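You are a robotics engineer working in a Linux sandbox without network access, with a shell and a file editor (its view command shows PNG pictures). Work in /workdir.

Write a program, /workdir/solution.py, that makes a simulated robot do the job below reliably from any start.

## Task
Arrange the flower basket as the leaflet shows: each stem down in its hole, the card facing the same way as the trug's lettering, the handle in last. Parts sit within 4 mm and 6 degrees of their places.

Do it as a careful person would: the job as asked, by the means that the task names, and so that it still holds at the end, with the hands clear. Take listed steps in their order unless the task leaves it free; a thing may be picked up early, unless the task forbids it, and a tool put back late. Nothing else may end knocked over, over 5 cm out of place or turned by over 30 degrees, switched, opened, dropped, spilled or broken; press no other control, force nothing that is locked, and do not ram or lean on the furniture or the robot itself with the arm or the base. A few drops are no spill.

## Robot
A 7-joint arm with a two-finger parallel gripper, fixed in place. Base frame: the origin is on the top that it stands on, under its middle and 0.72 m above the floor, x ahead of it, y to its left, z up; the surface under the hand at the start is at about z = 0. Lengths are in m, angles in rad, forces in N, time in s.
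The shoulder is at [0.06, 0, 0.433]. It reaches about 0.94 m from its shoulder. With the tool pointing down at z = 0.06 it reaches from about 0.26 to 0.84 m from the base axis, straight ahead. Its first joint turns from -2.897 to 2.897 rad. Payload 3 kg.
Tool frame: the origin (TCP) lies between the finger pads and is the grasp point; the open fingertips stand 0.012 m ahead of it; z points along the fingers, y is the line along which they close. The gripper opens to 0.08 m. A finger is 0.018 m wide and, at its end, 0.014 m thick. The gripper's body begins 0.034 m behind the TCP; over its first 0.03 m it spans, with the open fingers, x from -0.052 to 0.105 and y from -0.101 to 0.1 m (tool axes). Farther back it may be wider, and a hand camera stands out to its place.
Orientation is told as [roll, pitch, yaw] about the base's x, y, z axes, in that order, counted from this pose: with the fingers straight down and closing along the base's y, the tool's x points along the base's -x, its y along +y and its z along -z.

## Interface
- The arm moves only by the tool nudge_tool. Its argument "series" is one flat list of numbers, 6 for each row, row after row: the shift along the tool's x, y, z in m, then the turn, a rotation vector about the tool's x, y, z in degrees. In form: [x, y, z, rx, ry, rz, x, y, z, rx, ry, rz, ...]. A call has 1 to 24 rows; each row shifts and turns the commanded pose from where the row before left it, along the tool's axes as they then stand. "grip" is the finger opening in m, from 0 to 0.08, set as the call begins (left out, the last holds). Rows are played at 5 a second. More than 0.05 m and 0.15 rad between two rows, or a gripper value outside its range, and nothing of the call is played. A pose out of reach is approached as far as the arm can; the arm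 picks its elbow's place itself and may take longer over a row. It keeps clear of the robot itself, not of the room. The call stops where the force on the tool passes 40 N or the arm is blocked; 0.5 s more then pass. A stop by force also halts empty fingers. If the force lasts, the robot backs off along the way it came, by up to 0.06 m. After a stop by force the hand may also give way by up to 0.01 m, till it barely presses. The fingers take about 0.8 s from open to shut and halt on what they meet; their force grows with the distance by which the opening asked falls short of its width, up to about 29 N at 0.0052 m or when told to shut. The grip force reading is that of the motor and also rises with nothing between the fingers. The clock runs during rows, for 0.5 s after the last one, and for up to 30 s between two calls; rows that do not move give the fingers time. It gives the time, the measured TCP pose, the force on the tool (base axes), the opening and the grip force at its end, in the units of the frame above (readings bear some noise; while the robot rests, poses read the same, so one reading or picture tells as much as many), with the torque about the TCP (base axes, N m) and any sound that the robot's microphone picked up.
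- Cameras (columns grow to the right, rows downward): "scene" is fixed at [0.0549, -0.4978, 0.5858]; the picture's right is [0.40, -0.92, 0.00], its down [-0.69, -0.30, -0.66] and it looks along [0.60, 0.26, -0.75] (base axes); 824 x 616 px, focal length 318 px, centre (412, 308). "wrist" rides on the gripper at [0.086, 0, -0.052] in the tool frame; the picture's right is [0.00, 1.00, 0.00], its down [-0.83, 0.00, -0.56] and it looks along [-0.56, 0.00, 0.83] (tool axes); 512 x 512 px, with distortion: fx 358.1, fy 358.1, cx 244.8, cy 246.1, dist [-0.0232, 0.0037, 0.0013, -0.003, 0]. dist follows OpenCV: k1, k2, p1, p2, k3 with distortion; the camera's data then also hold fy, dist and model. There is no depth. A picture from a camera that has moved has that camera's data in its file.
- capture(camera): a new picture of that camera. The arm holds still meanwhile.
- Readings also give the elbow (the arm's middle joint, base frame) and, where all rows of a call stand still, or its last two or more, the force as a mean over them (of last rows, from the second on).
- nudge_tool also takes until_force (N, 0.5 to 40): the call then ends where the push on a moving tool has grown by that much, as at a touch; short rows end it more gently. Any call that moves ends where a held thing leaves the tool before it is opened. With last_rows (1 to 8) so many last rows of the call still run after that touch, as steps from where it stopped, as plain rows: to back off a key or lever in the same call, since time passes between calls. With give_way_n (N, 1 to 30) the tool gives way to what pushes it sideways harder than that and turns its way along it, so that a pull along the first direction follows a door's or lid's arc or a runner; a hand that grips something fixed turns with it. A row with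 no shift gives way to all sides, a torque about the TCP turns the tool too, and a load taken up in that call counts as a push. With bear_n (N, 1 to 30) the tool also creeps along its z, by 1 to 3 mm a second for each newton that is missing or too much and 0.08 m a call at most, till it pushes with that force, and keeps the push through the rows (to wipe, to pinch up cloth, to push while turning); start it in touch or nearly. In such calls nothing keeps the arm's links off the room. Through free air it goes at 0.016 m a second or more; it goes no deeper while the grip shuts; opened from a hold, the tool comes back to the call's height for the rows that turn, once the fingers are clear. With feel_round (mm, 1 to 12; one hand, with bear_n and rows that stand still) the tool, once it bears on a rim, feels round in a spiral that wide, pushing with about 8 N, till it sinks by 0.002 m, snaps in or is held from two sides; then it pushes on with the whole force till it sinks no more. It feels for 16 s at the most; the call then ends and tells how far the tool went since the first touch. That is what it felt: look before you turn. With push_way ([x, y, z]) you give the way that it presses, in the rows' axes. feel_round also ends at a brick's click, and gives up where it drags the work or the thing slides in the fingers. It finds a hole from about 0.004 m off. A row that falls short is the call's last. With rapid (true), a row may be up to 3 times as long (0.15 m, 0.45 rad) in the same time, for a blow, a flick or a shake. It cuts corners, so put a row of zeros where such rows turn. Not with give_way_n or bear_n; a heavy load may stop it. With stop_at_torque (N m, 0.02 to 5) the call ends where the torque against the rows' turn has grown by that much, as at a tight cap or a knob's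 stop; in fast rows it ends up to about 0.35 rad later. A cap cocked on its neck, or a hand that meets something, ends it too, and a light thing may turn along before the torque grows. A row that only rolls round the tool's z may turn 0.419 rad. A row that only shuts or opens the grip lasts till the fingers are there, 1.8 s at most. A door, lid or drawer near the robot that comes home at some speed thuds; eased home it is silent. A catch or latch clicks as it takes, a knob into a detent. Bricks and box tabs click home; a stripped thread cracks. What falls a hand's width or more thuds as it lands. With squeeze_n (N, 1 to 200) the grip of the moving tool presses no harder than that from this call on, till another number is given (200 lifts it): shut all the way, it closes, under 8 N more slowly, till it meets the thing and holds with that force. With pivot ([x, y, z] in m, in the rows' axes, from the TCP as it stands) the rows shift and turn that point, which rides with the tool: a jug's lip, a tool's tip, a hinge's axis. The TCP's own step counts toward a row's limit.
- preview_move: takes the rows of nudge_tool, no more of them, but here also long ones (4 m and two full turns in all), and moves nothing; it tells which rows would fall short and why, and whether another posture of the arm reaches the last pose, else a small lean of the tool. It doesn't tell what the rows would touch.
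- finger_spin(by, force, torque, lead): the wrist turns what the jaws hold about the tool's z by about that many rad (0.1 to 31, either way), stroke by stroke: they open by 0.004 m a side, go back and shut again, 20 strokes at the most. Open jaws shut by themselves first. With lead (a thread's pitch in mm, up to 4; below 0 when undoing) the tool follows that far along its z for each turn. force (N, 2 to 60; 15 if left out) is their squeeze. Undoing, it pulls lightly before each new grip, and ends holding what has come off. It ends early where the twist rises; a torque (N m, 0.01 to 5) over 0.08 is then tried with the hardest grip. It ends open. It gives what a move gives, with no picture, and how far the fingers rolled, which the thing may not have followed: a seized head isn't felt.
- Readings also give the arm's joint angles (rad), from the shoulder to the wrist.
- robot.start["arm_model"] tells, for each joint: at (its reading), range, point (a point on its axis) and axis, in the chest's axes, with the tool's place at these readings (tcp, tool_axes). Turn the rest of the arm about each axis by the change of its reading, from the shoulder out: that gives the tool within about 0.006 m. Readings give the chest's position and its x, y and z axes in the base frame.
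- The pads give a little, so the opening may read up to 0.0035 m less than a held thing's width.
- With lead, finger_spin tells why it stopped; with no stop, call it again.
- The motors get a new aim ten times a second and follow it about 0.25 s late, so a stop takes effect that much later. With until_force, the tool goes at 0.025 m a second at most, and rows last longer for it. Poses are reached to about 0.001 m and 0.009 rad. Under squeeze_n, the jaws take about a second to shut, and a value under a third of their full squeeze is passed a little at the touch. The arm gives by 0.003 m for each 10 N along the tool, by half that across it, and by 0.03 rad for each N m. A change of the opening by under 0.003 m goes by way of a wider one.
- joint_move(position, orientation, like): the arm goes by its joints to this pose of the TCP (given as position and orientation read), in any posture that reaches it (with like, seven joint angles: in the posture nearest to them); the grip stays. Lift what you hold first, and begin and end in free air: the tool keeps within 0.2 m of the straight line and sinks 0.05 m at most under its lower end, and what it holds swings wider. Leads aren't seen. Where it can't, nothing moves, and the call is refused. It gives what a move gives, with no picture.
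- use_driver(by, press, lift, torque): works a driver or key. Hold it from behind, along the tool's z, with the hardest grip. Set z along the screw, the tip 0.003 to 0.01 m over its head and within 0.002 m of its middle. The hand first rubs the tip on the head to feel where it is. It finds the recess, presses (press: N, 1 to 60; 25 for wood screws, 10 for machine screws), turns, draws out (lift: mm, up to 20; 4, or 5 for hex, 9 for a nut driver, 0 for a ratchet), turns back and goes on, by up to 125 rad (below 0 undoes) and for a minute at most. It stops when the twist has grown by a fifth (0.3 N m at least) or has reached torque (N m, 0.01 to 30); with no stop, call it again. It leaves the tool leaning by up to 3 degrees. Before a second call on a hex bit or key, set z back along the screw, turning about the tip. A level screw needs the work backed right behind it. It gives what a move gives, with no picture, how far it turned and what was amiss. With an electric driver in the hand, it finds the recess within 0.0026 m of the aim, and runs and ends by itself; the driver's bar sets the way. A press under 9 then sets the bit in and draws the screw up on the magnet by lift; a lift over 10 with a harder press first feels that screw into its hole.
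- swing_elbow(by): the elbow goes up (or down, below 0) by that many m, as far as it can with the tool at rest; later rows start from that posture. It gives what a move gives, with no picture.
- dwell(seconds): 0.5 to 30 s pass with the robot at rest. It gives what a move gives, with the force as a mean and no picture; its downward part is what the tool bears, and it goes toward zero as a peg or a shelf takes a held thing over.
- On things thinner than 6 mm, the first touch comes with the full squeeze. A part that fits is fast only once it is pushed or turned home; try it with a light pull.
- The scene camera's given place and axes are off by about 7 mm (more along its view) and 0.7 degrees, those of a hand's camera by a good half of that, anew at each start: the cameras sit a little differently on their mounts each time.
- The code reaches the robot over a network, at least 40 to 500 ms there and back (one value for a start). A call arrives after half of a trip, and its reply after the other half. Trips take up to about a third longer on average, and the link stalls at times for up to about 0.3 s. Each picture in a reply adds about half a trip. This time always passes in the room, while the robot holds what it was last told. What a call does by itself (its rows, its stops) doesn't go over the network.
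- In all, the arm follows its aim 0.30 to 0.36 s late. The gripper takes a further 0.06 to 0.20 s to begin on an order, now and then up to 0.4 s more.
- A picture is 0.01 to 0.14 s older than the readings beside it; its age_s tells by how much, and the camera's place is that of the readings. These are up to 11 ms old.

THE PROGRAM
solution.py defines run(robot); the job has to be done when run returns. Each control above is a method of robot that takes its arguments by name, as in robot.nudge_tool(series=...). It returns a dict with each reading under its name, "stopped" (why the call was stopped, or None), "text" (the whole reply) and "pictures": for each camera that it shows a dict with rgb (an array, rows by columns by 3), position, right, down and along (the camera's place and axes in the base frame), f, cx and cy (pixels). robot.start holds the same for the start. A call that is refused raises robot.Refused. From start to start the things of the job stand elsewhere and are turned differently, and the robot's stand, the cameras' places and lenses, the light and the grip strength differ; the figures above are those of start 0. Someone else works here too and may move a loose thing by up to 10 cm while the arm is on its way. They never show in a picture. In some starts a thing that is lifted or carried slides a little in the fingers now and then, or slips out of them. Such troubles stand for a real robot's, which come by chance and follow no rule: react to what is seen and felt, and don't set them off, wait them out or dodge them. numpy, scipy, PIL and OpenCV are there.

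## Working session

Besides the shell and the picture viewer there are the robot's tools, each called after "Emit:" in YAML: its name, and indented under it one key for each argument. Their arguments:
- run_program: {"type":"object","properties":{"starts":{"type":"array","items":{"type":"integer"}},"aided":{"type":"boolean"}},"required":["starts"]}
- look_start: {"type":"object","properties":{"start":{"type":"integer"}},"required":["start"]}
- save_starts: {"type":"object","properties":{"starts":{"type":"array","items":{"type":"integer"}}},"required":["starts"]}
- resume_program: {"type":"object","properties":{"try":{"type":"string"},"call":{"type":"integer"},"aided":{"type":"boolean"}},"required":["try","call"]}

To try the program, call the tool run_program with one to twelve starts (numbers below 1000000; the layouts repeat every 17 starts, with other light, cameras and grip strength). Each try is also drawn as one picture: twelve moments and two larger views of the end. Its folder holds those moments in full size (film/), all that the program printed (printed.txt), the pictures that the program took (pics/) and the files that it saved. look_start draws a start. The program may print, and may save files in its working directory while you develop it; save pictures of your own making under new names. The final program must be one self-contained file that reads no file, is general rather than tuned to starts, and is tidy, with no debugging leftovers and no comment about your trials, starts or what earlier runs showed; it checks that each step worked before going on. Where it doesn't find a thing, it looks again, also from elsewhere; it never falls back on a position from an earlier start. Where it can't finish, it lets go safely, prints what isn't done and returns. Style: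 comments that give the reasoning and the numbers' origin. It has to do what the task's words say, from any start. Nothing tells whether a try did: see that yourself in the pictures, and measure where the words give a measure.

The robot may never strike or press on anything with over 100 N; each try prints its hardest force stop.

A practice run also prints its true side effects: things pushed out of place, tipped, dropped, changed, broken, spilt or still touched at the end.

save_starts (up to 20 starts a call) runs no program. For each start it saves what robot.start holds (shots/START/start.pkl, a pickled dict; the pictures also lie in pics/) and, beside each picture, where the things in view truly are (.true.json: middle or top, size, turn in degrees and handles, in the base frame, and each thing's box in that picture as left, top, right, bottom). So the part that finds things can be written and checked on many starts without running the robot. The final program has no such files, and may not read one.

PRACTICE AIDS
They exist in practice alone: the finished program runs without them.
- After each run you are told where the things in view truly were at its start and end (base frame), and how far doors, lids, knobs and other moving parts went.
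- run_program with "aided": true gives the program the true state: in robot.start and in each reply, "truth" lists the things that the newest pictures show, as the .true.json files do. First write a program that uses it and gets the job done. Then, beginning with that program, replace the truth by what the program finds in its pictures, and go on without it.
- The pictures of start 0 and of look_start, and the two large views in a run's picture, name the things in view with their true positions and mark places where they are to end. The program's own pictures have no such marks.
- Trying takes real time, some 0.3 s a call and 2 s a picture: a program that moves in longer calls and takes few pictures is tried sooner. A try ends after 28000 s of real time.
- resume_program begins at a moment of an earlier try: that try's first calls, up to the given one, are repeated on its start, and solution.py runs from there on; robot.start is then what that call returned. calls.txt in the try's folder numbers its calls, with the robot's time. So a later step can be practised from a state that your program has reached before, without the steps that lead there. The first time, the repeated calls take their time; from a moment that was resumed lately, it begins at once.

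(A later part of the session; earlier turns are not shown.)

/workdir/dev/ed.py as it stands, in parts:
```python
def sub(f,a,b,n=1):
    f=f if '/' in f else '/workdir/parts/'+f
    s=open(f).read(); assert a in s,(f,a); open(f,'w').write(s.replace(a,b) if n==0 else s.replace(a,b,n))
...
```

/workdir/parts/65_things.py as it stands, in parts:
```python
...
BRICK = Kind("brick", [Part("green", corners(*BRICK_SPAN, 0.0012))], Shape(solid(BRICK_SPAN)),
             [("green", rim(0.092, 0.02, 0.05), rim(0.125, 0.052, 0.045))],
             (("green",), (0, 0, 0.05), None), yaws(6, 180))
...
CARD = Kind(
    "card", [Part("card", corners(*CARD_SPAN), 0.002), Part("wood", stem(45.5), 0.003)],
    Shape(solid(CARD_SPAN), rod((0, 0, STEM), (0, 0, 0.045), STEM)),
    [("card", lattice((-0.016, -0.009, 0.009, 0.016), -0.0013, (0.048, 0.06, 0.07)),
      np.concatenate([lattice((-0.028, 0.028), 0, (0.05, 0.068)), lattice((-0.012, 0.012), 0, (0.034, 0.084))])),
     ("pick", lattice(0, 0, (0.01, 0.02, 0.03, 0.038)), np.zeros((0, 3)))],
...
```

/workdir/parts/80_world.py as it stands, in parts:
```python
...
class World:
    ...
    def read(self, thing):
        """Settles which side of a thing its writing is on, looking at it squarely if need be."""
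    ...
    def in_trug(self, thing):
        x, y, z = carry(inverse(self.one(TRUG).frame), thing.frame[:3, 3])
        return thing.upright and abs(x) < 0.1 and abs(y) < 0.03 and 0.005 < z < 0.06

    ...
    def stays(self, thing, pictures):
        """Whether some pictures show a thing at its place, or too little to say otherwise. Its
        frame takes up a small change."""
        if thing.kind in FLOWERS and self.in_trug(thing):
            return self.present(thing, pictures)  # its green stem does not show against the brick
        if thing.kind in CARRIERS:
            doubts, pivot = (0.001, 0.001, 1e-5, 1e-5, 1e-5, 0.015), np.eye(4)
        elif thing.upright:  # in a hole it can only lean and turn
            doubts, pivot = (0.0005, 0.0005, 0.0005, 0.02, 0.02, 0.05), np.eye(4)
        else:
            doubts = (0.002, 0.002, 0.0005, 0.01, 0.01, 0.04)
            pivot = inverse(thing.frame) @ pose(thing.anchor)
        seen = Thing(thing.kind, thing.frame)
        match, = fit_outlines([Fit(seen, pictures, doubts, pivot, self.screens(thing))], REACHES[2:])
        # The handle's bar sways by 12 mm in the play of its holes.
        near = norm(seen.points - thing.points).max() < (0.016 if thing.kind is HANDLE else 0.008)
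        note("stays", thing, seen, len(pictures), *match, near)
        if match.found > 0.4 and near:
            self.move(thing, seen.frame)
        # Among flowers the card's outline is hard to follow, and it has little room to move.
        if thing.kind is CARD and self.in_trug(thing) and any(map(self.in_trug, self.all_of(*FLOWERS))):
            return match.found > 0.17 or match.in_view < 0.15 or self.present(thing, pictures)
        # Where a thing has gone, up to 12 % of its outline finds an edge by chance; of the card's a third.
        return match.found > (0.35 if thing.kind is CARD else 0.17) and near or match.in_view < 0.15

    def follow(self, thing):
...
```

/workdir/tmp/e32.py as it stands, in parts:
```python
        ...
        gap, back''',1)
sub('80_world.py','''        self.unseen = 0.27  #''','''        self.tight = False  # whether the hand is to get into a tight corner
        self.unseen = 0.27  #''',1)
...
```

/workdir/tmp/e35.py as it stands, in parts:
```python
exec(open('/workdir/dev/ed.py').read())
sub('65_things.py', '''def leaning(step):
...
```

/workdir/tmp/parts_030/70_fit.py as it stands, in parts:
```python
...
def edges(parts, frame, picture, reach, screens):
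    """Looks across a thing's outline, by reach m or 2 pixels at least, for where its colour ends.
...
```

```bash
cd /workdir; cat > tmp/e36.py <<'EOF'
exec(open('/workdir/dev/ed.py').read())
sub('80_world.py', '''        # Where a thing has gone, up to 12 % of its outline finds an edge by chance; of the card's a third.
        return match.found > (0.35 if thing.kind is CARD else 0.17) and near or match.in_view < 0.15
''', '''        # Where a thing has gone, up to 12 % of its outline finds an edge by chance, of the card's a
        # third; and a brick that has been pushed lengthwise keeps most of its long edges.
        level = 0.7 if thing.kind is BRICK and not self.in_trug(thing) else 0.35 if thing.kind is CARD else 0.17
        return match.found > level and near or match.in_view < 0.15
''', 1)
EOF
python3 tmp/e36.py; cat parts/00_head.py parts/10_geometry.py parts/20_clearance.py parts/30_arm.py; python3 -m pyflakes --version; python3 -m pycodestyle --version
```

```text
"""Arranges the flower basket as its leaflet shows."""
import contextlib
import copy
import itertools
import warnings
from collections import Counter, namedtuple
from dataclasses import dataclass, replace

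import cv2
import numpy as np
from scipy import ndimage
from scipy.spatial.distance import cdist
from scipy.spatial.transform import Rotation


# ---------------------------------------------------------------------------------------------
# Geometry. Poses are 4 x 4 matrices; most helpers also take stacks of them.
# ---------------------------------------------------------------------------------------------

UP = np.array([0.0, 0.0, 1.0])
TOOL_DOWN = np.diag([-1.0, 1.0, -1.0])  # the tool's axes at roll = pitch = yaw = 0


class Trouble(Exception):
    """The job cannot go on; the message says why."""


class Mishap(Exception):
    """A step went wrong but may be tried again, after a fresh look at some places."""

    def __init__(self, message, *places):
        super().__init__(message)
        self.places = places


def norm(vectors):
    return np.sqrt(np.einsum("...i,...i", vectors, vectors))


def unit(vectors):
    vectors = np.asarray(vectors, float)
    return vectors / np.maximum(norm(vectors), 1e-12)[..., None]


def cheapest(costs):
    """The indices of the finite costs, lowest first."""
    return np.argsort(costs)[:np.isfinite(costs).sum()]


def heading(angle):
    """The level unit vector at this angle from the base's x."""
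    return np.stack([np.cos(angle), np.sin(angle), np.zeros_like(angle, float)], -1)


def cone(*tilts, count=12):
    """Upward directions at these tilts from the vertical, count of them round each."""
    round_about = heading(np.arange(count) * 2 * np.pi / count)
    return np.concatenate([np.cos(tilt) * UP + np.sin(tilt) * round_about if tilt else UP[None]
                           for tilt in tilts])


def spin(vectors):
    """The rotation matrices of rotation vectors."""
    vectors = np.asarray(vectors, float)
    return Rotation.from_rotvec(vectors.reshape(-1, 3)).as_matrix().reshape(*vectors.shape, 3)


def turn_of(rotations):
    """The rotation vectors of rotation matrices."""
    flat = Rotation.from_matrix(rotations.reshape(-1, 3, 3))
    return flat.as_rotvec().reshape(rotations.shape[:-1])


def pose(position=(0, 0, 0), rotation=np.eye(3)):
    position, rotation = np.asarray(position, float), np.asarray(rotation, float)
    result = np.zeros(np.broadcast_shapes(position.shape[:-1], rotation.shape[:-2]) + (4, 4))
    result[..., :3, :3], result[..., :3, 3], result[..., 3, 3] = rotation, position, 1
    return result


def flat_pose(x, y, yaw, z=0.0):
    return pose((x, y, z), spin(yaw * UP))


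HALF_TURN = flat_pose(0, 0, np.pi)


def yaw_of(frame):
    return np.arctan2(frame[1, 0], frame[0, 0])


def inverse(frames):
    """Not by transposing, which would treble a pose's rounding errors at each use."""
    return np.linalg.inv(frames)


def carry(frames, points):
    """Points given in a frame (or in each of a stack of frames), told in its parent's axes."""
    points = np.asarray(points, float)
    if frames.ndim == 2 or points.ndim == 1:
        return np.einsum("...ij,...j->...i", frames[..., :3, :3], points) + frames[..., :3, 3]
    return points @ np.swapaxes(frames[..., :3, :3], -1, -2) + frames[..., None, :3, 3]


def shifted(frames, offset):
    return pose(frames[..., :3, 3] + offset, frames[..., :3, :3])


def gap_between(a, b):
    """How far apart two poses are: in m and in rad."""
    turn = turn_of(np.swapaxes(a[..., :3, :3], -1, -2) @ b[..., :3, :3])
    return norm(a[..., :3, 3] - b[..., :3, 3]), norm(turn)


def straight(start, end, step, turn):
    """Poses on the straight way to end, at most step and turn apart; start is left out."""
    length, angle = gap_between(start, end)
    count = int(max(1, np.ceil(length / step), np.ceil(angle / turn)))
    share = np.arange(1, count + 1)[:, None] / count
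    whole = turn_of(start[:3, :3].T @ end[:3, :3])
    return pose(start[:3, 3] + share * (end[:3, 3] - start[:3, 3]),
                start[:3, :3] @ spin(share * whole))


def across(axis):
    """Two unit vectors square to axis and to each other; the first is level."""
    level = np.cross(UP, axis)
    first = unit(level) if norm(level) > 1e-6 else np.array([0.0, 1.0, 0.0])
    return first, np.cross(axis, first)


# ---------------------------------------------------------------------------------------------
# Clearance. Things are boxes and balls; the hand is boxes along its own axes, the arm balls.
# ---------------------------------------------------------------------------------------------

NO_BALLS = np.zeros((0, 4))
Shape = namedtuple("Shape", "boxes balls", defaults=((), NO_BALLS))


def box(frame, low, high):
    """The box between two corners given in frame, as its middle's pose and its half sizes."""
    low, high = np.asarray(low, float), np.asarray(high, float)
    return frame @ pose((low + high) / 2), np.abs(high - low) / 2


def rod(start, end, radius):
    """A round bar as a row of balls (x, y, z, radius), a radius apart."""
    count = int(np.ceil(norm(np.subtract(end, start)) / radius)) + 1
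    return np.column_stack([np.linspace(start, end, count), np.full(count, radius)])


def bounds(balls):
    """The middle and the radius of one ball round them all."""
    middle = balls[:, :3].mean(0)
    return middle, (norm(balls[:, :3] - middle) + balls[:, 3]).max()


def carry_balls(frame, balls):
    return np.column_stack([carry(frame, balls[:, :3]), balls[:, 3]])


# The hand as (low corner, high corner, room to leave), in the tool's axes. The spans are the
# data sheet's, split into parts as the scene camera shows them. The arm tracks to 1 mm and
# 0.01 rad, so the room grows from 1.5 mm at the fingers to 10 mm at the wrist.
HAND_PARTS = (
    ((-0.023, -0.102, -0.060), (0.023, 0.102, -0.034), 0.004),   # body, finger side
    ((-0.032, -0.104, -0.125), (0.032, 0.104, -0.060), 0.006),   # body, flange side, cable
    ((-0.053, -0.020, -0.082), (-0.020, 0.020, -0.042), 0.004),  # box on its back
    ((0.074, -0.014, -0.082), (0.110, 0.014, -0.044), 0.004),    # camera
    ((0.020, -0.007, -0.100), (0.080, 0.007, -0.064), 0.004),    # camera's boom
    ((-0.046, -0.097, -0.150), (0.046, 0.046, -0.098), 0.008),   # last link with its buttons
    ((-0.046, -0.046, -0.260), (0.046, 0.046, -0.150), 0.010),   # wrist
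)
# A finger as (half width, thickness, from z, to z): it thickens toward its root.
FINGER_PARTS = ((0.009, 0.0145, -0.009, 0.012), (0.010, 0.021, -0.020, -0.009),
                (0.0105, 0.027, -0.036, -0.020))
FINGER_ROOM = 0.0015
ARM_ROOM = 0.015
# The robot's own stand, as the scene camera shows it: foot, plate, the base's back, mast, and
# the base's round column with the 15 mm round it that the robot will not let the hand enter.
STAND = Shape([box(np.eye(4), (-0.140, -0.125, 0.00), (0.125, 0.140, 0.07)),
               box(np.eye(4), (-0.200, -0.140, 0.07), (0.153, 0.218, 0.10)),
               box(np.eye(4), (-0.100, -0.097, 0.10), (0.050, 0.097, 0.20)),
               box(np.eye(4), (-0.190, 0.130, 0.10), (-0.110, 0.210, 1.20))],
              np.linspace((0.06, 0.008, 0.11, 0.092), (0.06, 0, 0.45, 0.065), 12))


def slab(height):
    """All that is under a height."""
    return Shape([box(np.eye(4), (-3, -3, -1), (3, 3, height))])


def hand_boxes(opening, fingers=True, body=True):
    """Middles, half sizes and the room to leave, for the hand at a finger opening."""
    parts = list(HAND_PARTS) if body else []
    if fingers:
        parts += [((-half, side * opening / 2, low), (half, side * (opening / 2 + thick), high),
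                   FINGER_ROOM) for side in (-1, 1) for half, thick, low, high in FINGER_PARTS]
    low, high, room = (np.array(column, float) for column in zip(*parts))
    return (low + high) / 2, np.abs(high - low) / 2, room


def outside(offsets, halves):
    """Signed distance from boxes, of points told from their middles along their axes."""
    excess = np.abs(offsets) - halves
    return norm(np.maximum(excess, 0)) + np.minimum(excess.max(-1), 0)


def boxes_apart(frames, halves, middles, own_halves):
    """Widest gap over the 15 separating axes between boxes at frames (n) and each of some
    boxes (m) that lie along the axes: n x m, below 0 where they overlap."""
    rotation = frames[:, :3, :3]
    slant = np.abs(rotation)
    offset = frames[:, None, :3, 3] - middles
    gap = (np.abs(offset) - own_halves - (slant @ halves[..., None])[:, None, :, 0]).max(-1)
    gap = np.maximum(gap, (np.abs(offset @ rotation) - halves[:, None] - own_halves @ slant).max(-1))
    theirs = slant[:, :, [1, 2, 0]] * halves[:, None, [2, 0, 1]] \
        + slant[:, :, [2, 0, 1]] * halves[:, None, [1, 2, 0]]
    for i, j, k in ((0, 1, 2), (1, 2, 0), (2, 0, 1)):
        span = np.abs(offset[..., k, None] * rotation[:, None, j]
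                      - offset[..., j, None] * rotation[:, None, k])
        ours = own_halves[:, j, None] * slant[:, None, k] + own_halves[:, k, None] * slant[:, None, j]
        length = np.sqrt(np.maximum(1 - rotation[:, None, i] ** 2, 0))
        edge = (span - ours - theirs[:, None, i]) / np.maximum(length, 1e-3)
        gap = np.maximum(gap, np.where(length > 1e-3, edge, -np.inf).max(-1))
    return gap


class Obstacles:
    """A set of shapes that the hand, the arm and what they hold must keep off. Where it is tight,
    the hand makes do with 40 % of the room that it usually leaves."""

    FAR = 0.06  # gaps wider than this are all alike

    def __init__(self, shapes, tight=False):
        self.shapes, self.tight = list(shapes), tight
        boxes = [each for shape in self.shapes for each in shape.boxes]
        self.frames = np.array([frame for frame, _ in boxes]).reshape(-1, 4, 4)
        self.halves = np.array([half for _, half in boxes]).reshape(-1, 3)
        self.back = inverse(self.frames)
        self.clusters = [(shape.balls, *bounds(shape.balls)) for shape in self.shapes if len(shape.balls)]

    def _from_boxes(self, points):
        """Distance of each point (n) from each box (m): n x m."""
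        return outside(carry(self.back, points), self.halves[:, None]).T

    def point_gap(self, points):
        """Distance from each point to the nearest shape, up to FAR at least."""
        flat = points.reshape(-1, 3)
        gap = self._from_boxes(flat).min(1, initial=1.0)
        for balls, middle, size in self.clusters:
            near = np.flatnonzero(norm(flat - middle) - size < np.minimum(gap, 2.5 * self.FAR))
            if len(near):
                apart = cdist(flat[near], balls[:, :3]) - balls[:, 3]
                gap[near] = np.minimum(gap[near], apart.min(1))
        return gap.reshape(points.shape[:-1])

    def hand_gap(self, tools, hand, far=FAR):
        """What is left, beyond the room it needs, between the hand and the shapes at each pose."""
        middles, halves, room = hand
        room = np.maximum(0.4 * room, FINGER_ROOM) if self.tight else room
        gap, back = np.full(len(tools), far), inverse(tools)
        # A ball of 0.19 m round the middle of the hand's body holds all of it.
        core, reach = carry(tools, (0.0, 0.0, -0.11)), 0.19 + far
        which, other = np.nonzero(self._from_boxes(core) < reach)
        apart = boxes_apart(back[which] @ self.frames[other], self.halves[other], middles, halves)
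        np.minimum.at(gap, which, (apart - room).min(1))
        for balls, middle, size in self.clusters:
            if norm(core - middle).min(initial=9) > reach + size:
                continue
            rough = outside(carry(back, middle)[:, None] - middles, halves) - size - room
            which, part = np.nonzero(rough < gap[:, None])
            local = carry(back[which], balls[:, :3]) - middles[part, None]
            apart = (outside(local, halves[part, None]) - balls[:, 3]).min(1) - room[part]
            np.minimum.at(gap, which, apart)
        return gap

    def load_gap(self, tools, load):
        """The same for balls that ride with the tool."""
        gap = np.full(len(tools), self.FAR)
        for balls in np.array_split(load, len(load) // 40 + 1) if len(load) else []:
            middle, size = bounds(balls)
            near = self.point_gap(carry(tools, middle)) < size + gap
            apart = self.point_gap(carry(tools[near], balls[:, :3])) - balls[:, 3]
            gap[near] = np.minimum(gap[near], apart.min(1))
        return gap

    def hides(self, eyes, points):
        """Whether the shapes hide each of some points from each eye: eyes x points."""
        ways, runs = unit(eyes[:, None] - points), np.geomspace(0.002, 0.22, 18)[:, None]
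        return self.point_gap(points[:, None] + runs * ways[:, :, None]).min(-1) < 0

# ---------------------------------------------------------------------------------------------
# The arm: its kinematics, ways between poses, and the calls that move it.
# ---------------------------------------------------------------------------------------------

OPEN = 0.08
FULL, GENTLE = 200, 4  # squeezes: all that the motor gives (29 N), and some 100 times a flower's weight
SWING_ROOMS = (0.025, 0.012)  # to leave round a long move: as a rule, and in a tight corner
# Straight moves from a pose: their length, the posture after them, and the poses at their ends.
Way = namedtuple("Way", "length joints stops")


class Chain:
    """Forward and inverse kinematics from the arm model that the robot gives."""

    SPARE = 0.06  # rad to keep from a joint's ends; the model is good to about 0.01 rad
    # The robot refuses joint moves with the elbow folded or the upper arm back farther than this,
    # and, with a load, with the wrist bent less than this.
    FOLDED, BACK, BENT = 2.7, -0.85, 0.2

    def __init__(self, start):
        model = start["arm_model"]
        chest = pose(start["chest position"], np.transpose(start["chest axes"]))
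        self.rest = np.array(model["at"])
        self.low, self.high = np.transpose(model["range"])
        # The easy range keeps off the joints' ends, and off the straight wrist, where two axes line up.
        self.easy = self.low + 0.45, self.high - 0.45
        self.easy[0][5] = 0.35
        self.low[3] = 0.5  # the arm is at full stretch with the elbow at 0.47 rad; past that it would stick
        self.axes = unit(np.array(model["axis"]) @ chest[:3, :3].T)
        self.points = carry(chest, model["point"])
        self.tool = chest @ pose(model["tcp"], np.transpose(model["tool_axes"]))
        self.crosses = np.cross(np.eye(3), self.axes[:, None])
        # Balls round the links, each with the joint it rides on: upper arm, elbow, forearm,
        # wrist. The forearm's flat half and the wrist's cap lie on the right of the arm.
        shoulder, upper, elbow, wrist = self.points[1:5]
        left, along = self.axes[5], self.axes[4]
< truncated lines 329-504 >
...                                orientation=angles.tolist(), like=joints.tolist()))
        except self.robot.Refused:
            self.stopped = None
            self.refused = np.vstack([self.refused, self.joints, joints])
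            return False
        arrived = not self.stopped and gap_between(tool, self.tool)[0] < 0.006
        self.aim = tool if arrived else self.tool
        return arrived

    # -- Ways ----------------------------------------------------------------------------------

    def body_gap(self, joints, obstacles):
        """What is left between the arm's links and the obstacles, beyond the room they need."""
        middles, radii = self.chain.link_balls(joints)
        others = Obstacles(shape for shape in obstacles.shapes if shape is not STAND)
        gap = (others.point_gap(middles) - radii).min(1) - ARM_ROOM
        # Only the forearm and the wrist can swing down to the stand.
        far = len(self.chain.links[0][1]) + len(self.chain.links[1][1])
        to_stand = (Obstacles([STAND]).point_gap(middles[:, far:]) - radii[far:]).min(1)
        return np.minimum(gap, to_stand)

    def shuns(self, joints):
        """Whether a posture is no good for a swing to begin or end in."""
        return joints[3] > Chain.FOLDED or joints[1] < Chain.BACK \
            or len(self.load) > 0 and joints[5] < Chain.BENT \
            or (np.abs(self.refused - joints).max(1) < 0.12).any()

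    def _gaps(self, tools, joints, obstacles):
        hand = hand_boxes(max(self.opening, self.width))
        return np.minimum.reduce([obstacles.hand_gap(tools, hand), self.body_gap(joints, obstacles),
                                  obstacles.load_gap(tools, self.load)])

    def _straight_way(self, joints, start, end, obstacles, room):
        """The posture after a straight move that keeps room from the obstacles, else None.
        Near an end that is itself closer than that, the move only has to come no closer."""
        way = np.concatenate([start[None], straight(start, end, 0.015, 0.08)])
        from_start, to_end = (norm(way[:, :3, 3] - each[:3, 3]) for each in (start, end))

        def keeps_off(gaps):
            need = np.minimum(min(gaps[0], 0.001) + 0.06 * from_start, min(gaps[-1], 0.001) + 0.06 * to_end)
            return (gaps >= np.minimum(need.clip(max=max(gaps[0], gaps[-1])) - 0.001, room)).all()

        if not keeps_off(obstacles.hand_gap(way, hand_boxes(max(self.opening, self.width)))) \
                or not keeps_off(obstacles.load_gap(way, self.load)):
            return None
        postures = self.chain.track(joints, way)
        return postures[-1] if postures is not None and keeps_off(self.body_gap(postures, obstacles)) else None

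    def _swing_clear(self, start, end, obstacles, room):
        count = int(np.abs(end - start).max() / (2 * room)) + 2  # a link's end goes up to 0.9 m a rad
        postures = np.linspace(start, end, count)
        return all(self._gaps(self.chain.forward(part), part, obstacles).min() > room
                   for part in (postures[len(postures) // 9::len(postures) // 4 + 1], postures))

    def _legs(self, start, end):
        """A swing as legs. The robot refuses one that strays 0.2 m from the line or dips 0.05 m,
        so those are split."""
        tools = self.chain.forward(np.linspace(start, end, 21))
        places = tools[:, :3, 3]
        if norm(places - np.linspace(places[0], places[-1], 21)).max() < 0.13 \
                and places[:, 2].min() > min(places[0, 2], places[-1, 2]) - 0.03:
            return [(end, tools[-1])]
        return self._legs(start, (start + end) / 2) + self._legs((start + end) / 2, end)

    def holding(self, width, load):
        """The arm as it would be with another opening and load, to plan with."""
        other = copy.copy(self)
        other.opening, other.width, other.load = width, width, load
        return other

    def exits(self, joints, tool, obstacles, room=SWING_ROOMS[0]):
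        """Yields the Ways to free air that lie straight from a pose, nearest first. Up is tried
        first, then back, then aslant."""
        inward = unit((self.chain.points[0] - tool[:3, 3]) * (1, 1, 0))
        inward *= np.clip(4 * norm((tool[:3, 3] - self.chain.points[0])[:2]) - 1.8, -0.4, 0.6)
        ways = unit([UP, UP - 0.4 * tool[:3, 2], UP + inward, -tool[:3, 2], *cone(0.6, 1.1, count=8)])
        hand = hand_boxes(max(self.opening, self.width))
        for length in (0.0, 0.07, 0.14, 0.22, 0.32):
            ends = shifted(tool, length * ways[:None if length else 1])
            ends = ends[np.minimum(obstacles.hand_gap(ends, hand), obstacles.load_gap(ends, self.load)) > room + 0.002]
            for end in ends:
                after = self._straight_way(joints, tool, end, obstacles, 0.008)
                if after is not None and self._gaps(end[None], after[None], obstacles)[0] > room + 0.002:
                    yield Way(length, after, [tool, end] if length else [tool])
                    break

    def _detours(self, obstacles, room):
        """Ways to free air with a bend in them, for where the arm has none that is straight."""
        found = []
        for length, way in itertools.product((0.03, 0.07, 0.14), cone(0, 0.7, 1.5, count=6)):
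            bend = shifted(self.aim, length * way)
            joints = self._straight_way(self.joints, self.aim, bend, obstacles, 0.002)
            if joints is not None and len(found) < 3 and self._gaps(bend[None], joints[None], obstacles) \
                    > min(self._gaps(self.aim[None], self.joints[None], obstacles), 0.002) - 0.001:
                found += [Way(length + out.length, out.joints, [self.aim, *out.stops])
                          for out in itertools.islice(self.exits(joints, bend, obstacles, room), 1)]
        return found

    def lowest(self, tool):
        """The height of the lowest point of the hand and its load at a pose."""
        middles, halves, _ = hand_boxes(max(self.opening, self.width))
        return tool[2, 3] + min((middles @ tool[2, :3] - halves @ np.abs(tool[2, :3])).min(),
                                (self.load[:, :3] @ tool[2, :3] - self.load[:, 3]).min(initial=0))

    def withdraw(self, obstacles, height=0.0):
        """Goes straight out to free air, and on up, if it can, till the hand is well over a height."""
        _, joints, stops = next(self.exits(self.joints, self.aim, obstacles), (0, self.joints, [self.aim]))
        end, lack = stops[-1], height + 0.04 - self.lowest(stops[-1])
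        for rise in np.array([1, 0.6, 0.3] if lack > 0.005 and height else []) * lack:
            after = self._straight_way(joints, end, shifted(end, rise * UP), obstacles, 0.012)
            if after is not None and self.chain.strain(after) < self.chain.strain(joints) + 0.4 \
                    and self._gaps(shifted(end, rise * UP)[None], after[None], obstacles)[0] > 0.027:
                stops.append(shifted(end, rise * UP))
                break
        if len(stops) > 1:
            self.line(*stops[1:], step=0.025)

    def _branches(self, tree, other, obstacles, room):
        """Yields new Ways for a tree of them, roomiest first. Each goes on from the nearest one's
        end toward one of the other tree's ends, or toward a posture with the hand high."""
        ends, theirs = (np.array([way.joints for way in each]) for each in (tree, other))
        aims = np.concatenate([each[self.chance.integers(len(each), size=16)] for each in (ends, theirs)])
        aims[::2, 1:6] = -0.1, 0, 2, 0, 1.2
        aims += self.chance.normal(0, 0.4, aims.shape)
        nearest = norm(aims[:, None] - ends).argmin(1)
        steps = np.clip(aims, self.chain.low + 0.2, self.chain.high - 0.2) - ends[nearest]
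        steps *= self.chance.uniform(0.15, 0.7, (len(aims), 1)) / np.abs(steps).max(1, keepdims=True)
        tools = self.chain.forward(ends[nearest] + steps)
        gaps = self._gaps(tools, ends[nearest] + steps, obstacles)
        for index in cheapest(np.where(gaps > room, -gaps, np.inf))[:8]:
            length, joints, stops = tree[nearest[index]]
            after = self._straight_way(joints, stops[-1], tools[index], obstacles, room)
            if after is not None and self._gaps(tools[index][None], after[None], obstacles)[0] > room:
                yield Way(length + 0.2, after, stops + [tools[index]])

    def _meetings(self, trees, obstacles, room):
        """Yields pairs of Ways, one from each of two trees, with clear air between their ends. When
        the first ones are used up, the trees grow toward each other by turns."""
        pairs = sorted(itertools.product(*trees), key=lambda pair: pair[0].length + pair[1].length)
        for side in (0, 1) * 15 * all(trees):
            yield from ((out, into) for out, into in pairs if self._swing_clear(out.joints, into.joints, obstacles, room))
            new, other = list(self._branches(trees[side], trees[1 - side], obstacles, room)), trees[1 - side]
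            trees[side] += new
            pairs = [(way, meets)[::1 - 2 * side] for way in new[:4] for meets in sorted(
                other, key=lambda each: norm(each.joints - way.joints) + 2 * self.shuns(each.joints))[:2]]

    def route(self, joints, tool, obstacles, onward=(), strain=0.3):
        """Legs to a pose, each a posture and the pose to swing to, or None and the poses to go
        straight through; None if there is no way. Without a swing the arm picks its own posture,
        which must add no more than some strain, and serve for the onward poses too."""

        def serves(stops, room):
            after = self.joints
            for start, end in zip(stops, stops[1:]):
                after = self._straight_way(after, start, end, obstacles, room)
                if after is None:
                    return False
            note("rows", after)
            return self.chain.strain(after) < self.chain.strain(joints) + strain \
                and self.follows(after, [tool, *onward], obstacles) is not None and self.would_reach(stops)

        length, angle = gap_between(self.aim, tool)
        if length < 0.35 and angle < 1.7 and serves([self.aim, tool], 0.012):
            return [(None, [tool])]
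        for room in SWING_ROOMS:
            trees = [list(self.exits(*each, obstacles, room)) for each in ((self.joints, self.aim), (joints, tool))]
            trees[0], tries = trees[0] or self._detours(obstacles, room), 12
            for out, into in self._meetings(trees, obstacles, room):
                if not self.shuns(out.joints) and not self.shuns(into.joints) \
                        and self.follows(into.joints, [*into.stops[::-1], *onward], obstacles) is not None \
                        and self.would_reach(out.stops):
                    legs = self._legs(out.joints, into.joints)[:-1] + [(into.joints, into.stops[-1])]
                    return [(None, out.stops[1:]), *legs, (None, into.stops[-2::-1])]
                count = int(np.abs(into.joints - out.joints).max() / 0.3) + 2
                stops = [*out.stops, *self.chain.forward(np.linspace(out.joints, into.joints, count))[1:-1], *into.stops[::-1]]
                tries -= 1
                if tries >= 0 and serves(stops, 0.008):
                    return [(None, stops[1:])]
        return None

    def follows(self, joints, stops, obstacles):
        """The posture after going straight through some stops with the links clear, else None."""
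        way = [stops[0][None]] + [straight(a, b, 0.02, 0.1) for a, b in zip(stops, stops[1:])]
        postures = self.chain.track(joints, np.concatenate(way))
        return postures[-1] if postures is not None and self.body_gap(postures, obstacles).min() > 0 else None

    def _thread(self, stops, obstacles):
        """Goes straight from stop to stop; tells whether it got through. The arm picks its own
        posture, so each stretch is checked again from the one that it really has."""
        return all((not index or self._straight_way(self.joints, self.aim, stop, obstacles, 0.002) is not None)
                   and self.line(stop, rest=int(index == len(stops) - 1)) for index, stop in enumerate(stops))

    def go(self, joints, stops, obstacles, attempts):
        """Goes to the first of some stops, in a posture from which it can follow the rest; tells
        whether it got there. The robot refuses a swing that comes near anything, itself too, by a
        measure of its own; another way is then sought. A stop ends the move."""
        for attempt in range(attempts):
            legs = self.route(joints, stops[0], obstacles, stops[1:], strain=0.3 + 0.5 * attempt)
            if legs is None:
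                note("no route", self.joints, joints)
                if attempt:
                    break
                continue
            arrived = all(self._thread(to, obstacles) if posture is None else self.swing(posture, to) for posture, to in legs)
            note("went", [len(to) if p is None else "S" for p, to in legs], arrived, self.joints)
            if arrived and self.follows(self.joints, stops, obstacles) is not None:
                return True
            if self.stopped:
                break
        return False

    def reachable(self, tools, obstacles, effort=0.1):
        """For each pose the best posture and its cost (infinite where there is none)."""
        joints, good = self.chain.postures(tools, self.joints)
        cost = self.chain.strain(joints) + effort * np.abs(joints - self.joints).max(-1)
        gap = np.full(good.shape, -1.0)
        gap[good] = self.body_gap(joints[good], obstacles)
        cost = np.where(gap > 0, cost + 20 * np.maximum(0.02 - gap, 0), np.inf)
        best = cost.argmin(1)
        return joints[np.arange(len(tools)), best], cost.min(1)

    def go_to_any(self, tools, costs, obstacles, height):
        """Goes to the cheapest of some poses that is clear, within reach and over a height, if
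        there is one. It keeps over that height on the way too, unless it cannot rise to it."""
        wider = Obstacles(obstacles.shapes + [slab(height)])
        self.withdraw(obstacles, height)
        on_the_way = wider if self.lowest(self.aim) > height + 0.03 else obstacles
        gap = np.minimum(wider.hand_gap(tools, hand_boxes(max(self.opening, self.width))),
                         wider.load_gap(tools, self.load))
        costs = np.where(gap > 0.015, costs + 10 * np.maximum(0.03 - gap, 0), np.inf)
        order = cheapest(costs)

        def choices():
            for first in range(0, min(len(order), 400), 80):
                batch = order[first:first + 80]
                joints, strain = self.reachable(tools[batch], wider)
                yield from ((joints[best], tools[batch[best]]) for best in cheapest(costs[batch] + strain)[:2])
        return any(self.go(joints, [tool], on_the_way, 2) for joints, tool in itertools.islice(choices(), 3))
python3.13: No module named pyflakes
python3.13: No module named pycodestyle
```

```bash
cd /workdir; sed -n 36,215p parts/30_arm.py; grep -n "note(" parts/*.py | cut -c1-120 | wc -l
```

```text
        shoulder, upper, elbow, wrist = self.points[1:5]
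        left, along = self.axes[5], self.axes[4]
        self.links = [(2, rod((shoulder + upper) / 2, upper, 0.07)),
                      (3, rod(elbow - 0.05 * self.axes[3], elbow + 0.05 * self.axes[3], 0.07)),
                      (4, rod(wrist - 0.33 * along, wrist - 0.2 * along, 0.065)),
                      (4, rod(wrist - 0.2 * along - 0.05 * left, wrist - 0.08 * left, 0.045)),
                      (5, rod(wrist - 0.07 * left, wrist, 0.058))]

    def motions(self, joints):
        """How each link has moved from the model's posture: n x 7 poses."""
        angle = (joints - self.rest)[..., None, None]
        rotation = np.eye(3) + np.sin(angle) * self.crosses \
            + (1 - np.cos(angle)) * (self.crosses @ self.crosses)
        result = pose(self.points - (rotation @ self.points[..., None])[..., 0], rotation)
        for joint in range(1, 7):
            result[:, joint] = result[:, joint - 1] @ result[:, joint]
        return result

    def forward(self, joints):
        return self.motions(joints)[:, 6] @ self.tool

    def link_balls(self, joints):
        moved = self.motions(joints)
        middles = np.concatenate([carry(moved[:, j], balls[:, :3]) for j, balls in self.links], 1)
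        return middles, np.concatenate([balls[:, 3] for _, balls in self.links])

    def strain(self, joints):
        """A cost that is low for postures with the elbow up and all joints in their easy range."""
        return 6 * norm(joints - np.clip(joints, *self.easy)) ** 2 \
            + 0.12 * joints[..., 2] ** 2 + 0.04 * joints[..., 4] ** 2 \
            + 4 * np.maximum(0.75 - joints[..., 3], 0) + 2 * np.maximum(self.BACK - joints[..., 1], 0)

    def solve(self, joints, tools, rounds, ease=0.0):
        """Damped least-squares steps toward the tool poses, and whether each got there. With
        ease the elbow also swings to less strain; without, it moves least, as the robot's does.
        A joint that begins nearer to its end than it should be may stay there."""
        low, high = np.minimum(self.low + self.SPARE, joints), np.maximum(self.high - self.SPARE, joints)
        beyond, stuck = (joints < self.low + self.SPARE) | (joints > self.high - self.SPARE), False
        for _ in range(rounds):
            moved = self.motions(joints)
            now = moved[:, 6] @ self.tool
            axes = (moved[..., :3, :3] @ self.axes[..., None])[..., 0]
            points = (moved[..., :3, :3] @ self.points[..., None])[..., 0] + moved[..., :3, 3]
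            # Turns count as the shift they cause 0.3 m away.
            columns = np.concatenate([np.cross(axes, now[:, None, :3, 3] - points), 0.3 * axes], -1)
            columns[stuck] = 0
            turn = turn_of(tools[:, :3, :3] @ np.swapaxes(now[:, :3, :3], 1, 2))
            error = np.concatenate([tools[:, :3, 3] - now[:, :3, 3], 0.3 * turn], -1)
            wish = ease * (3 * (np.clip(joints, *self.easy) - joints) - joints * (0, 0, 0.12, 0, 0.04, 0, 0))
            rows = np.swapaxes(columns, 1, 2)
            damping = (2e-5 + 0.05 * (error ** 2).sum(-1))[:, None, None] * np.eye(6)
            wanted = error[..., None] - rows @ wish[..., None]
            step = wish + (columns @ np.linalg.solve(rows @ columns + damping, wanted))[..., 0]
            step /= np.maximum(np.abs(step).max(-1, keepdims=True) / 0.5, 1)
            joints = np.clip(joints + step, low, high)
            stuck = beyond & ((joints == low) | (joints == high))
        length, angle = gap_between(self.forward(joints), tools)
        return joints, (length < 0.0015) & (angle < 0.01)

    def postures(self, tools, now):
        """Postures for each tool pose, from several first guesses: n x guesses x 7, and which hold."""
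        shapes = np.array([(0, 0.2, 0, 2.2, 0, 0.8, 0), (0.6, 0.3, -0.7, 2.2, 1.2, 1.0, 0),
                           (-0.6, 0.3, 0.7, 2.2, -1.2, 1.0, 0), (0.9, 0.6, -1.2, 2.3, -1.3, 0.8, 0),
                           (-0.9, 0.6, 1.2, 2.3, 1.3, 0.8, 0)])
        wrist = carry(tools, (0.0, 0.0, -0.2)) - self.points[0]
        guess = np.tile(shapes, (len(tools), 1, 1))
        guess[..., 0] += np.arctan2(wrist[:, 1], wrist[:, 0])[:, None]
        guess = np.concatenate([guess, np.tile(now, (len(tools), 1, 1))], 1).reshape(-1, 7)
        goals = np.repeat(tools, len(shapes) + 1, 0)
        # The last joint starts at the roll that fits best, taken within its range.
        left = np.swapaxes(self.forward(guess)[:, :3, :3], 1, 2) @ goals[:, :3, :3]
        roll = guess[:, 6] + np.arctan2(left[:, 1, 0] - left[:, 0, 1], left[:, 0, 0] + left[:, 1, 1])
        middle = (self.low[6] + self.high[6]) / 2
        guess[:, 6] = (roll - middle + np.pi) % (2 * np.pi) - np.pi + middle
        guess = np.clip(guess, self.low + self.SPARE, self.high - self.SPARE)
        joints, _ = self.solve(guess, goals, 22, ease=0.35)
        joints, good = self.solve(joints, goals, 5)
        return joints.reshape(len(tools), -1, 7), good.reshape(len(tools), -1)

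    def track(self, joints, way):
        """The postures along a row of close poses, or None if the arm cannot follow it."""
        result, joints = [], joints[None]
        for tool in way:
            after, good = self.solve(joints, tool[None], 3)
            if not good[0] or np.abs(after - joints).max() > 0.45:
                return None
            joints = after
            result.append(joints[0])
        return np.array(result)


class Arm:
    """The robot, with its last readings and the pose that it was last told."""

    def __init__(self, robot):
        self.robot, self.chain = robot, Chain(robot.start)
        self.load = NO_BALLS  # what the hand holds, in the tool's axes
        self.refused = np.zeros((0, 7))  # the postures between which the robot would not swing
        self.chance = np.random.default_rng(0)
        self._read(robot.start)
        self.aim, self.opening = self.tool, self.width

    def _read(self, reply):
        rotation = Rotation.from_euler("xyz", reply["orientation"]).as_matrix() @ TOOL_DOWN
        self.tool = pose(reply["position"], rotation)
        self.joints = np.array(reply["joint angles"])
        self.width, self.force = reply["grip_width"], np.array(reply["wrist_force"])
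        self.stopped = reply["stopped"]

    # -- Calls ---------------------------------------------------------------------------------

    def _rows(self, way):
        steps = inverse(np.concatenate([self.aim[None], way[:-1]])) @ way
        return np.column_stack([steps[:, :3, 3], np.degrees(turn_of(steps[:, :3, :3]))]).round(6).ravel().tolist()

    def _play(self, way, rest=1, **options):
        """Plays close poses as rows, then rests; tells whether the tool got there unhindered."""
        way = np.concatenate([way, np.repeat(way[-1:], rest, 0)])
        for first in range(0, len(way), 24):
            part = way[first:first + 24]
            self._read(self.robot.nudge_tool(series=self._rows(part), **options))
            length, angle = gap_between(part[-1], self.tool)
            if self.stopped or length > 0.006 or angle > 0.04:
                note("fell short", length, angle, self.joints) if not self.stopped else 0
                self.aim = self.tool
                return False
            self.aim = part[-1]
        return True

    def would_reach(self, stops):
        """Whether the robot itself expects to get through some stops."""
        try:
            return "would fall short" not in self.robot.preview_move(series=self._rows(np.array(stops[:24])))
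        except self.robot.Refused:
            return False

    def line(self, *stops, step=0.035, **options):
        """Goes straight from stop to stop at step m a row (a row lasts 0.2 s)."""
        corners = [self.aim, *stops]
        turn = min(0.13, 4 * step)
        return self._play(np.concatenate([straight(a, b, step, turn)
                                          for a, b in zip(corners, corners[1:])]), **options)

    def shift(self, offset, **options):
        return self.line(shifted(self.aim, offset), **options)

    def trim(self, goal, point):
        """Brings the tool to goal, as judged at a point that rides with it. Joint friction leaves
        about 0.7 mm after any move, and a full correction overshoots, so it makes 70 % at a time."""
        for _ in range(4):
            at = carry(self.tool, point)
            shift, turn = carry(goal, point) - at, turn_of(goal[:3, :3] @ self.tool[:3, :3].T)
            if norm(shift * (1, 1, 0.5)) < 0.0004 and norm(turn) < 0.004:
                break
            self.line(pose(at + 0.7 * shift, spin(0.7 * turn)) @ pose(-at) @ self.aim)

    def grip(self, opening, squeeze=FULL):
        """Sets the opening and waits for the fingers; returns the width that they then read."""
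        self.opening = float(np.clip(opening, 0, OPEN))
        for _ in range(1 if squeeze == FULL else 5):  # they shut slowly for a gentle squeeze
            before = self.width
            self._play(self.aim[None], rest=0, grip=self.opening, squeeze_n=squeeze)
            if abs(self.width - before) < 0.001:
                break
        return self.width

    def bear(self, force):
        """Creeps along the fingers for 2.4 s, till they press with a force."""
        self._play(self.aim[None], rest=11, bear_n=force)
        self.aim = self.tool

    def swing(self, joints, tool):
        """Goes by the joints to a pose; tells whether it got there in the posture asked."""
        with warnings.catch_warnings(action="ignore"):  # at a pitch of 90 degrees any roll will do
            angles = Rotation.from_matrix(tool[:3, :3] @ TOOL_DOWN).as_euler("xyz")
        try:
            self._read(self.robot.joint_move(position=tool[:3, 3].tolist(),
                                             orientation=angles.tolist(), like=joints.tolist()))
        except self.robot.Refused:
            self.stopped = None
28
```

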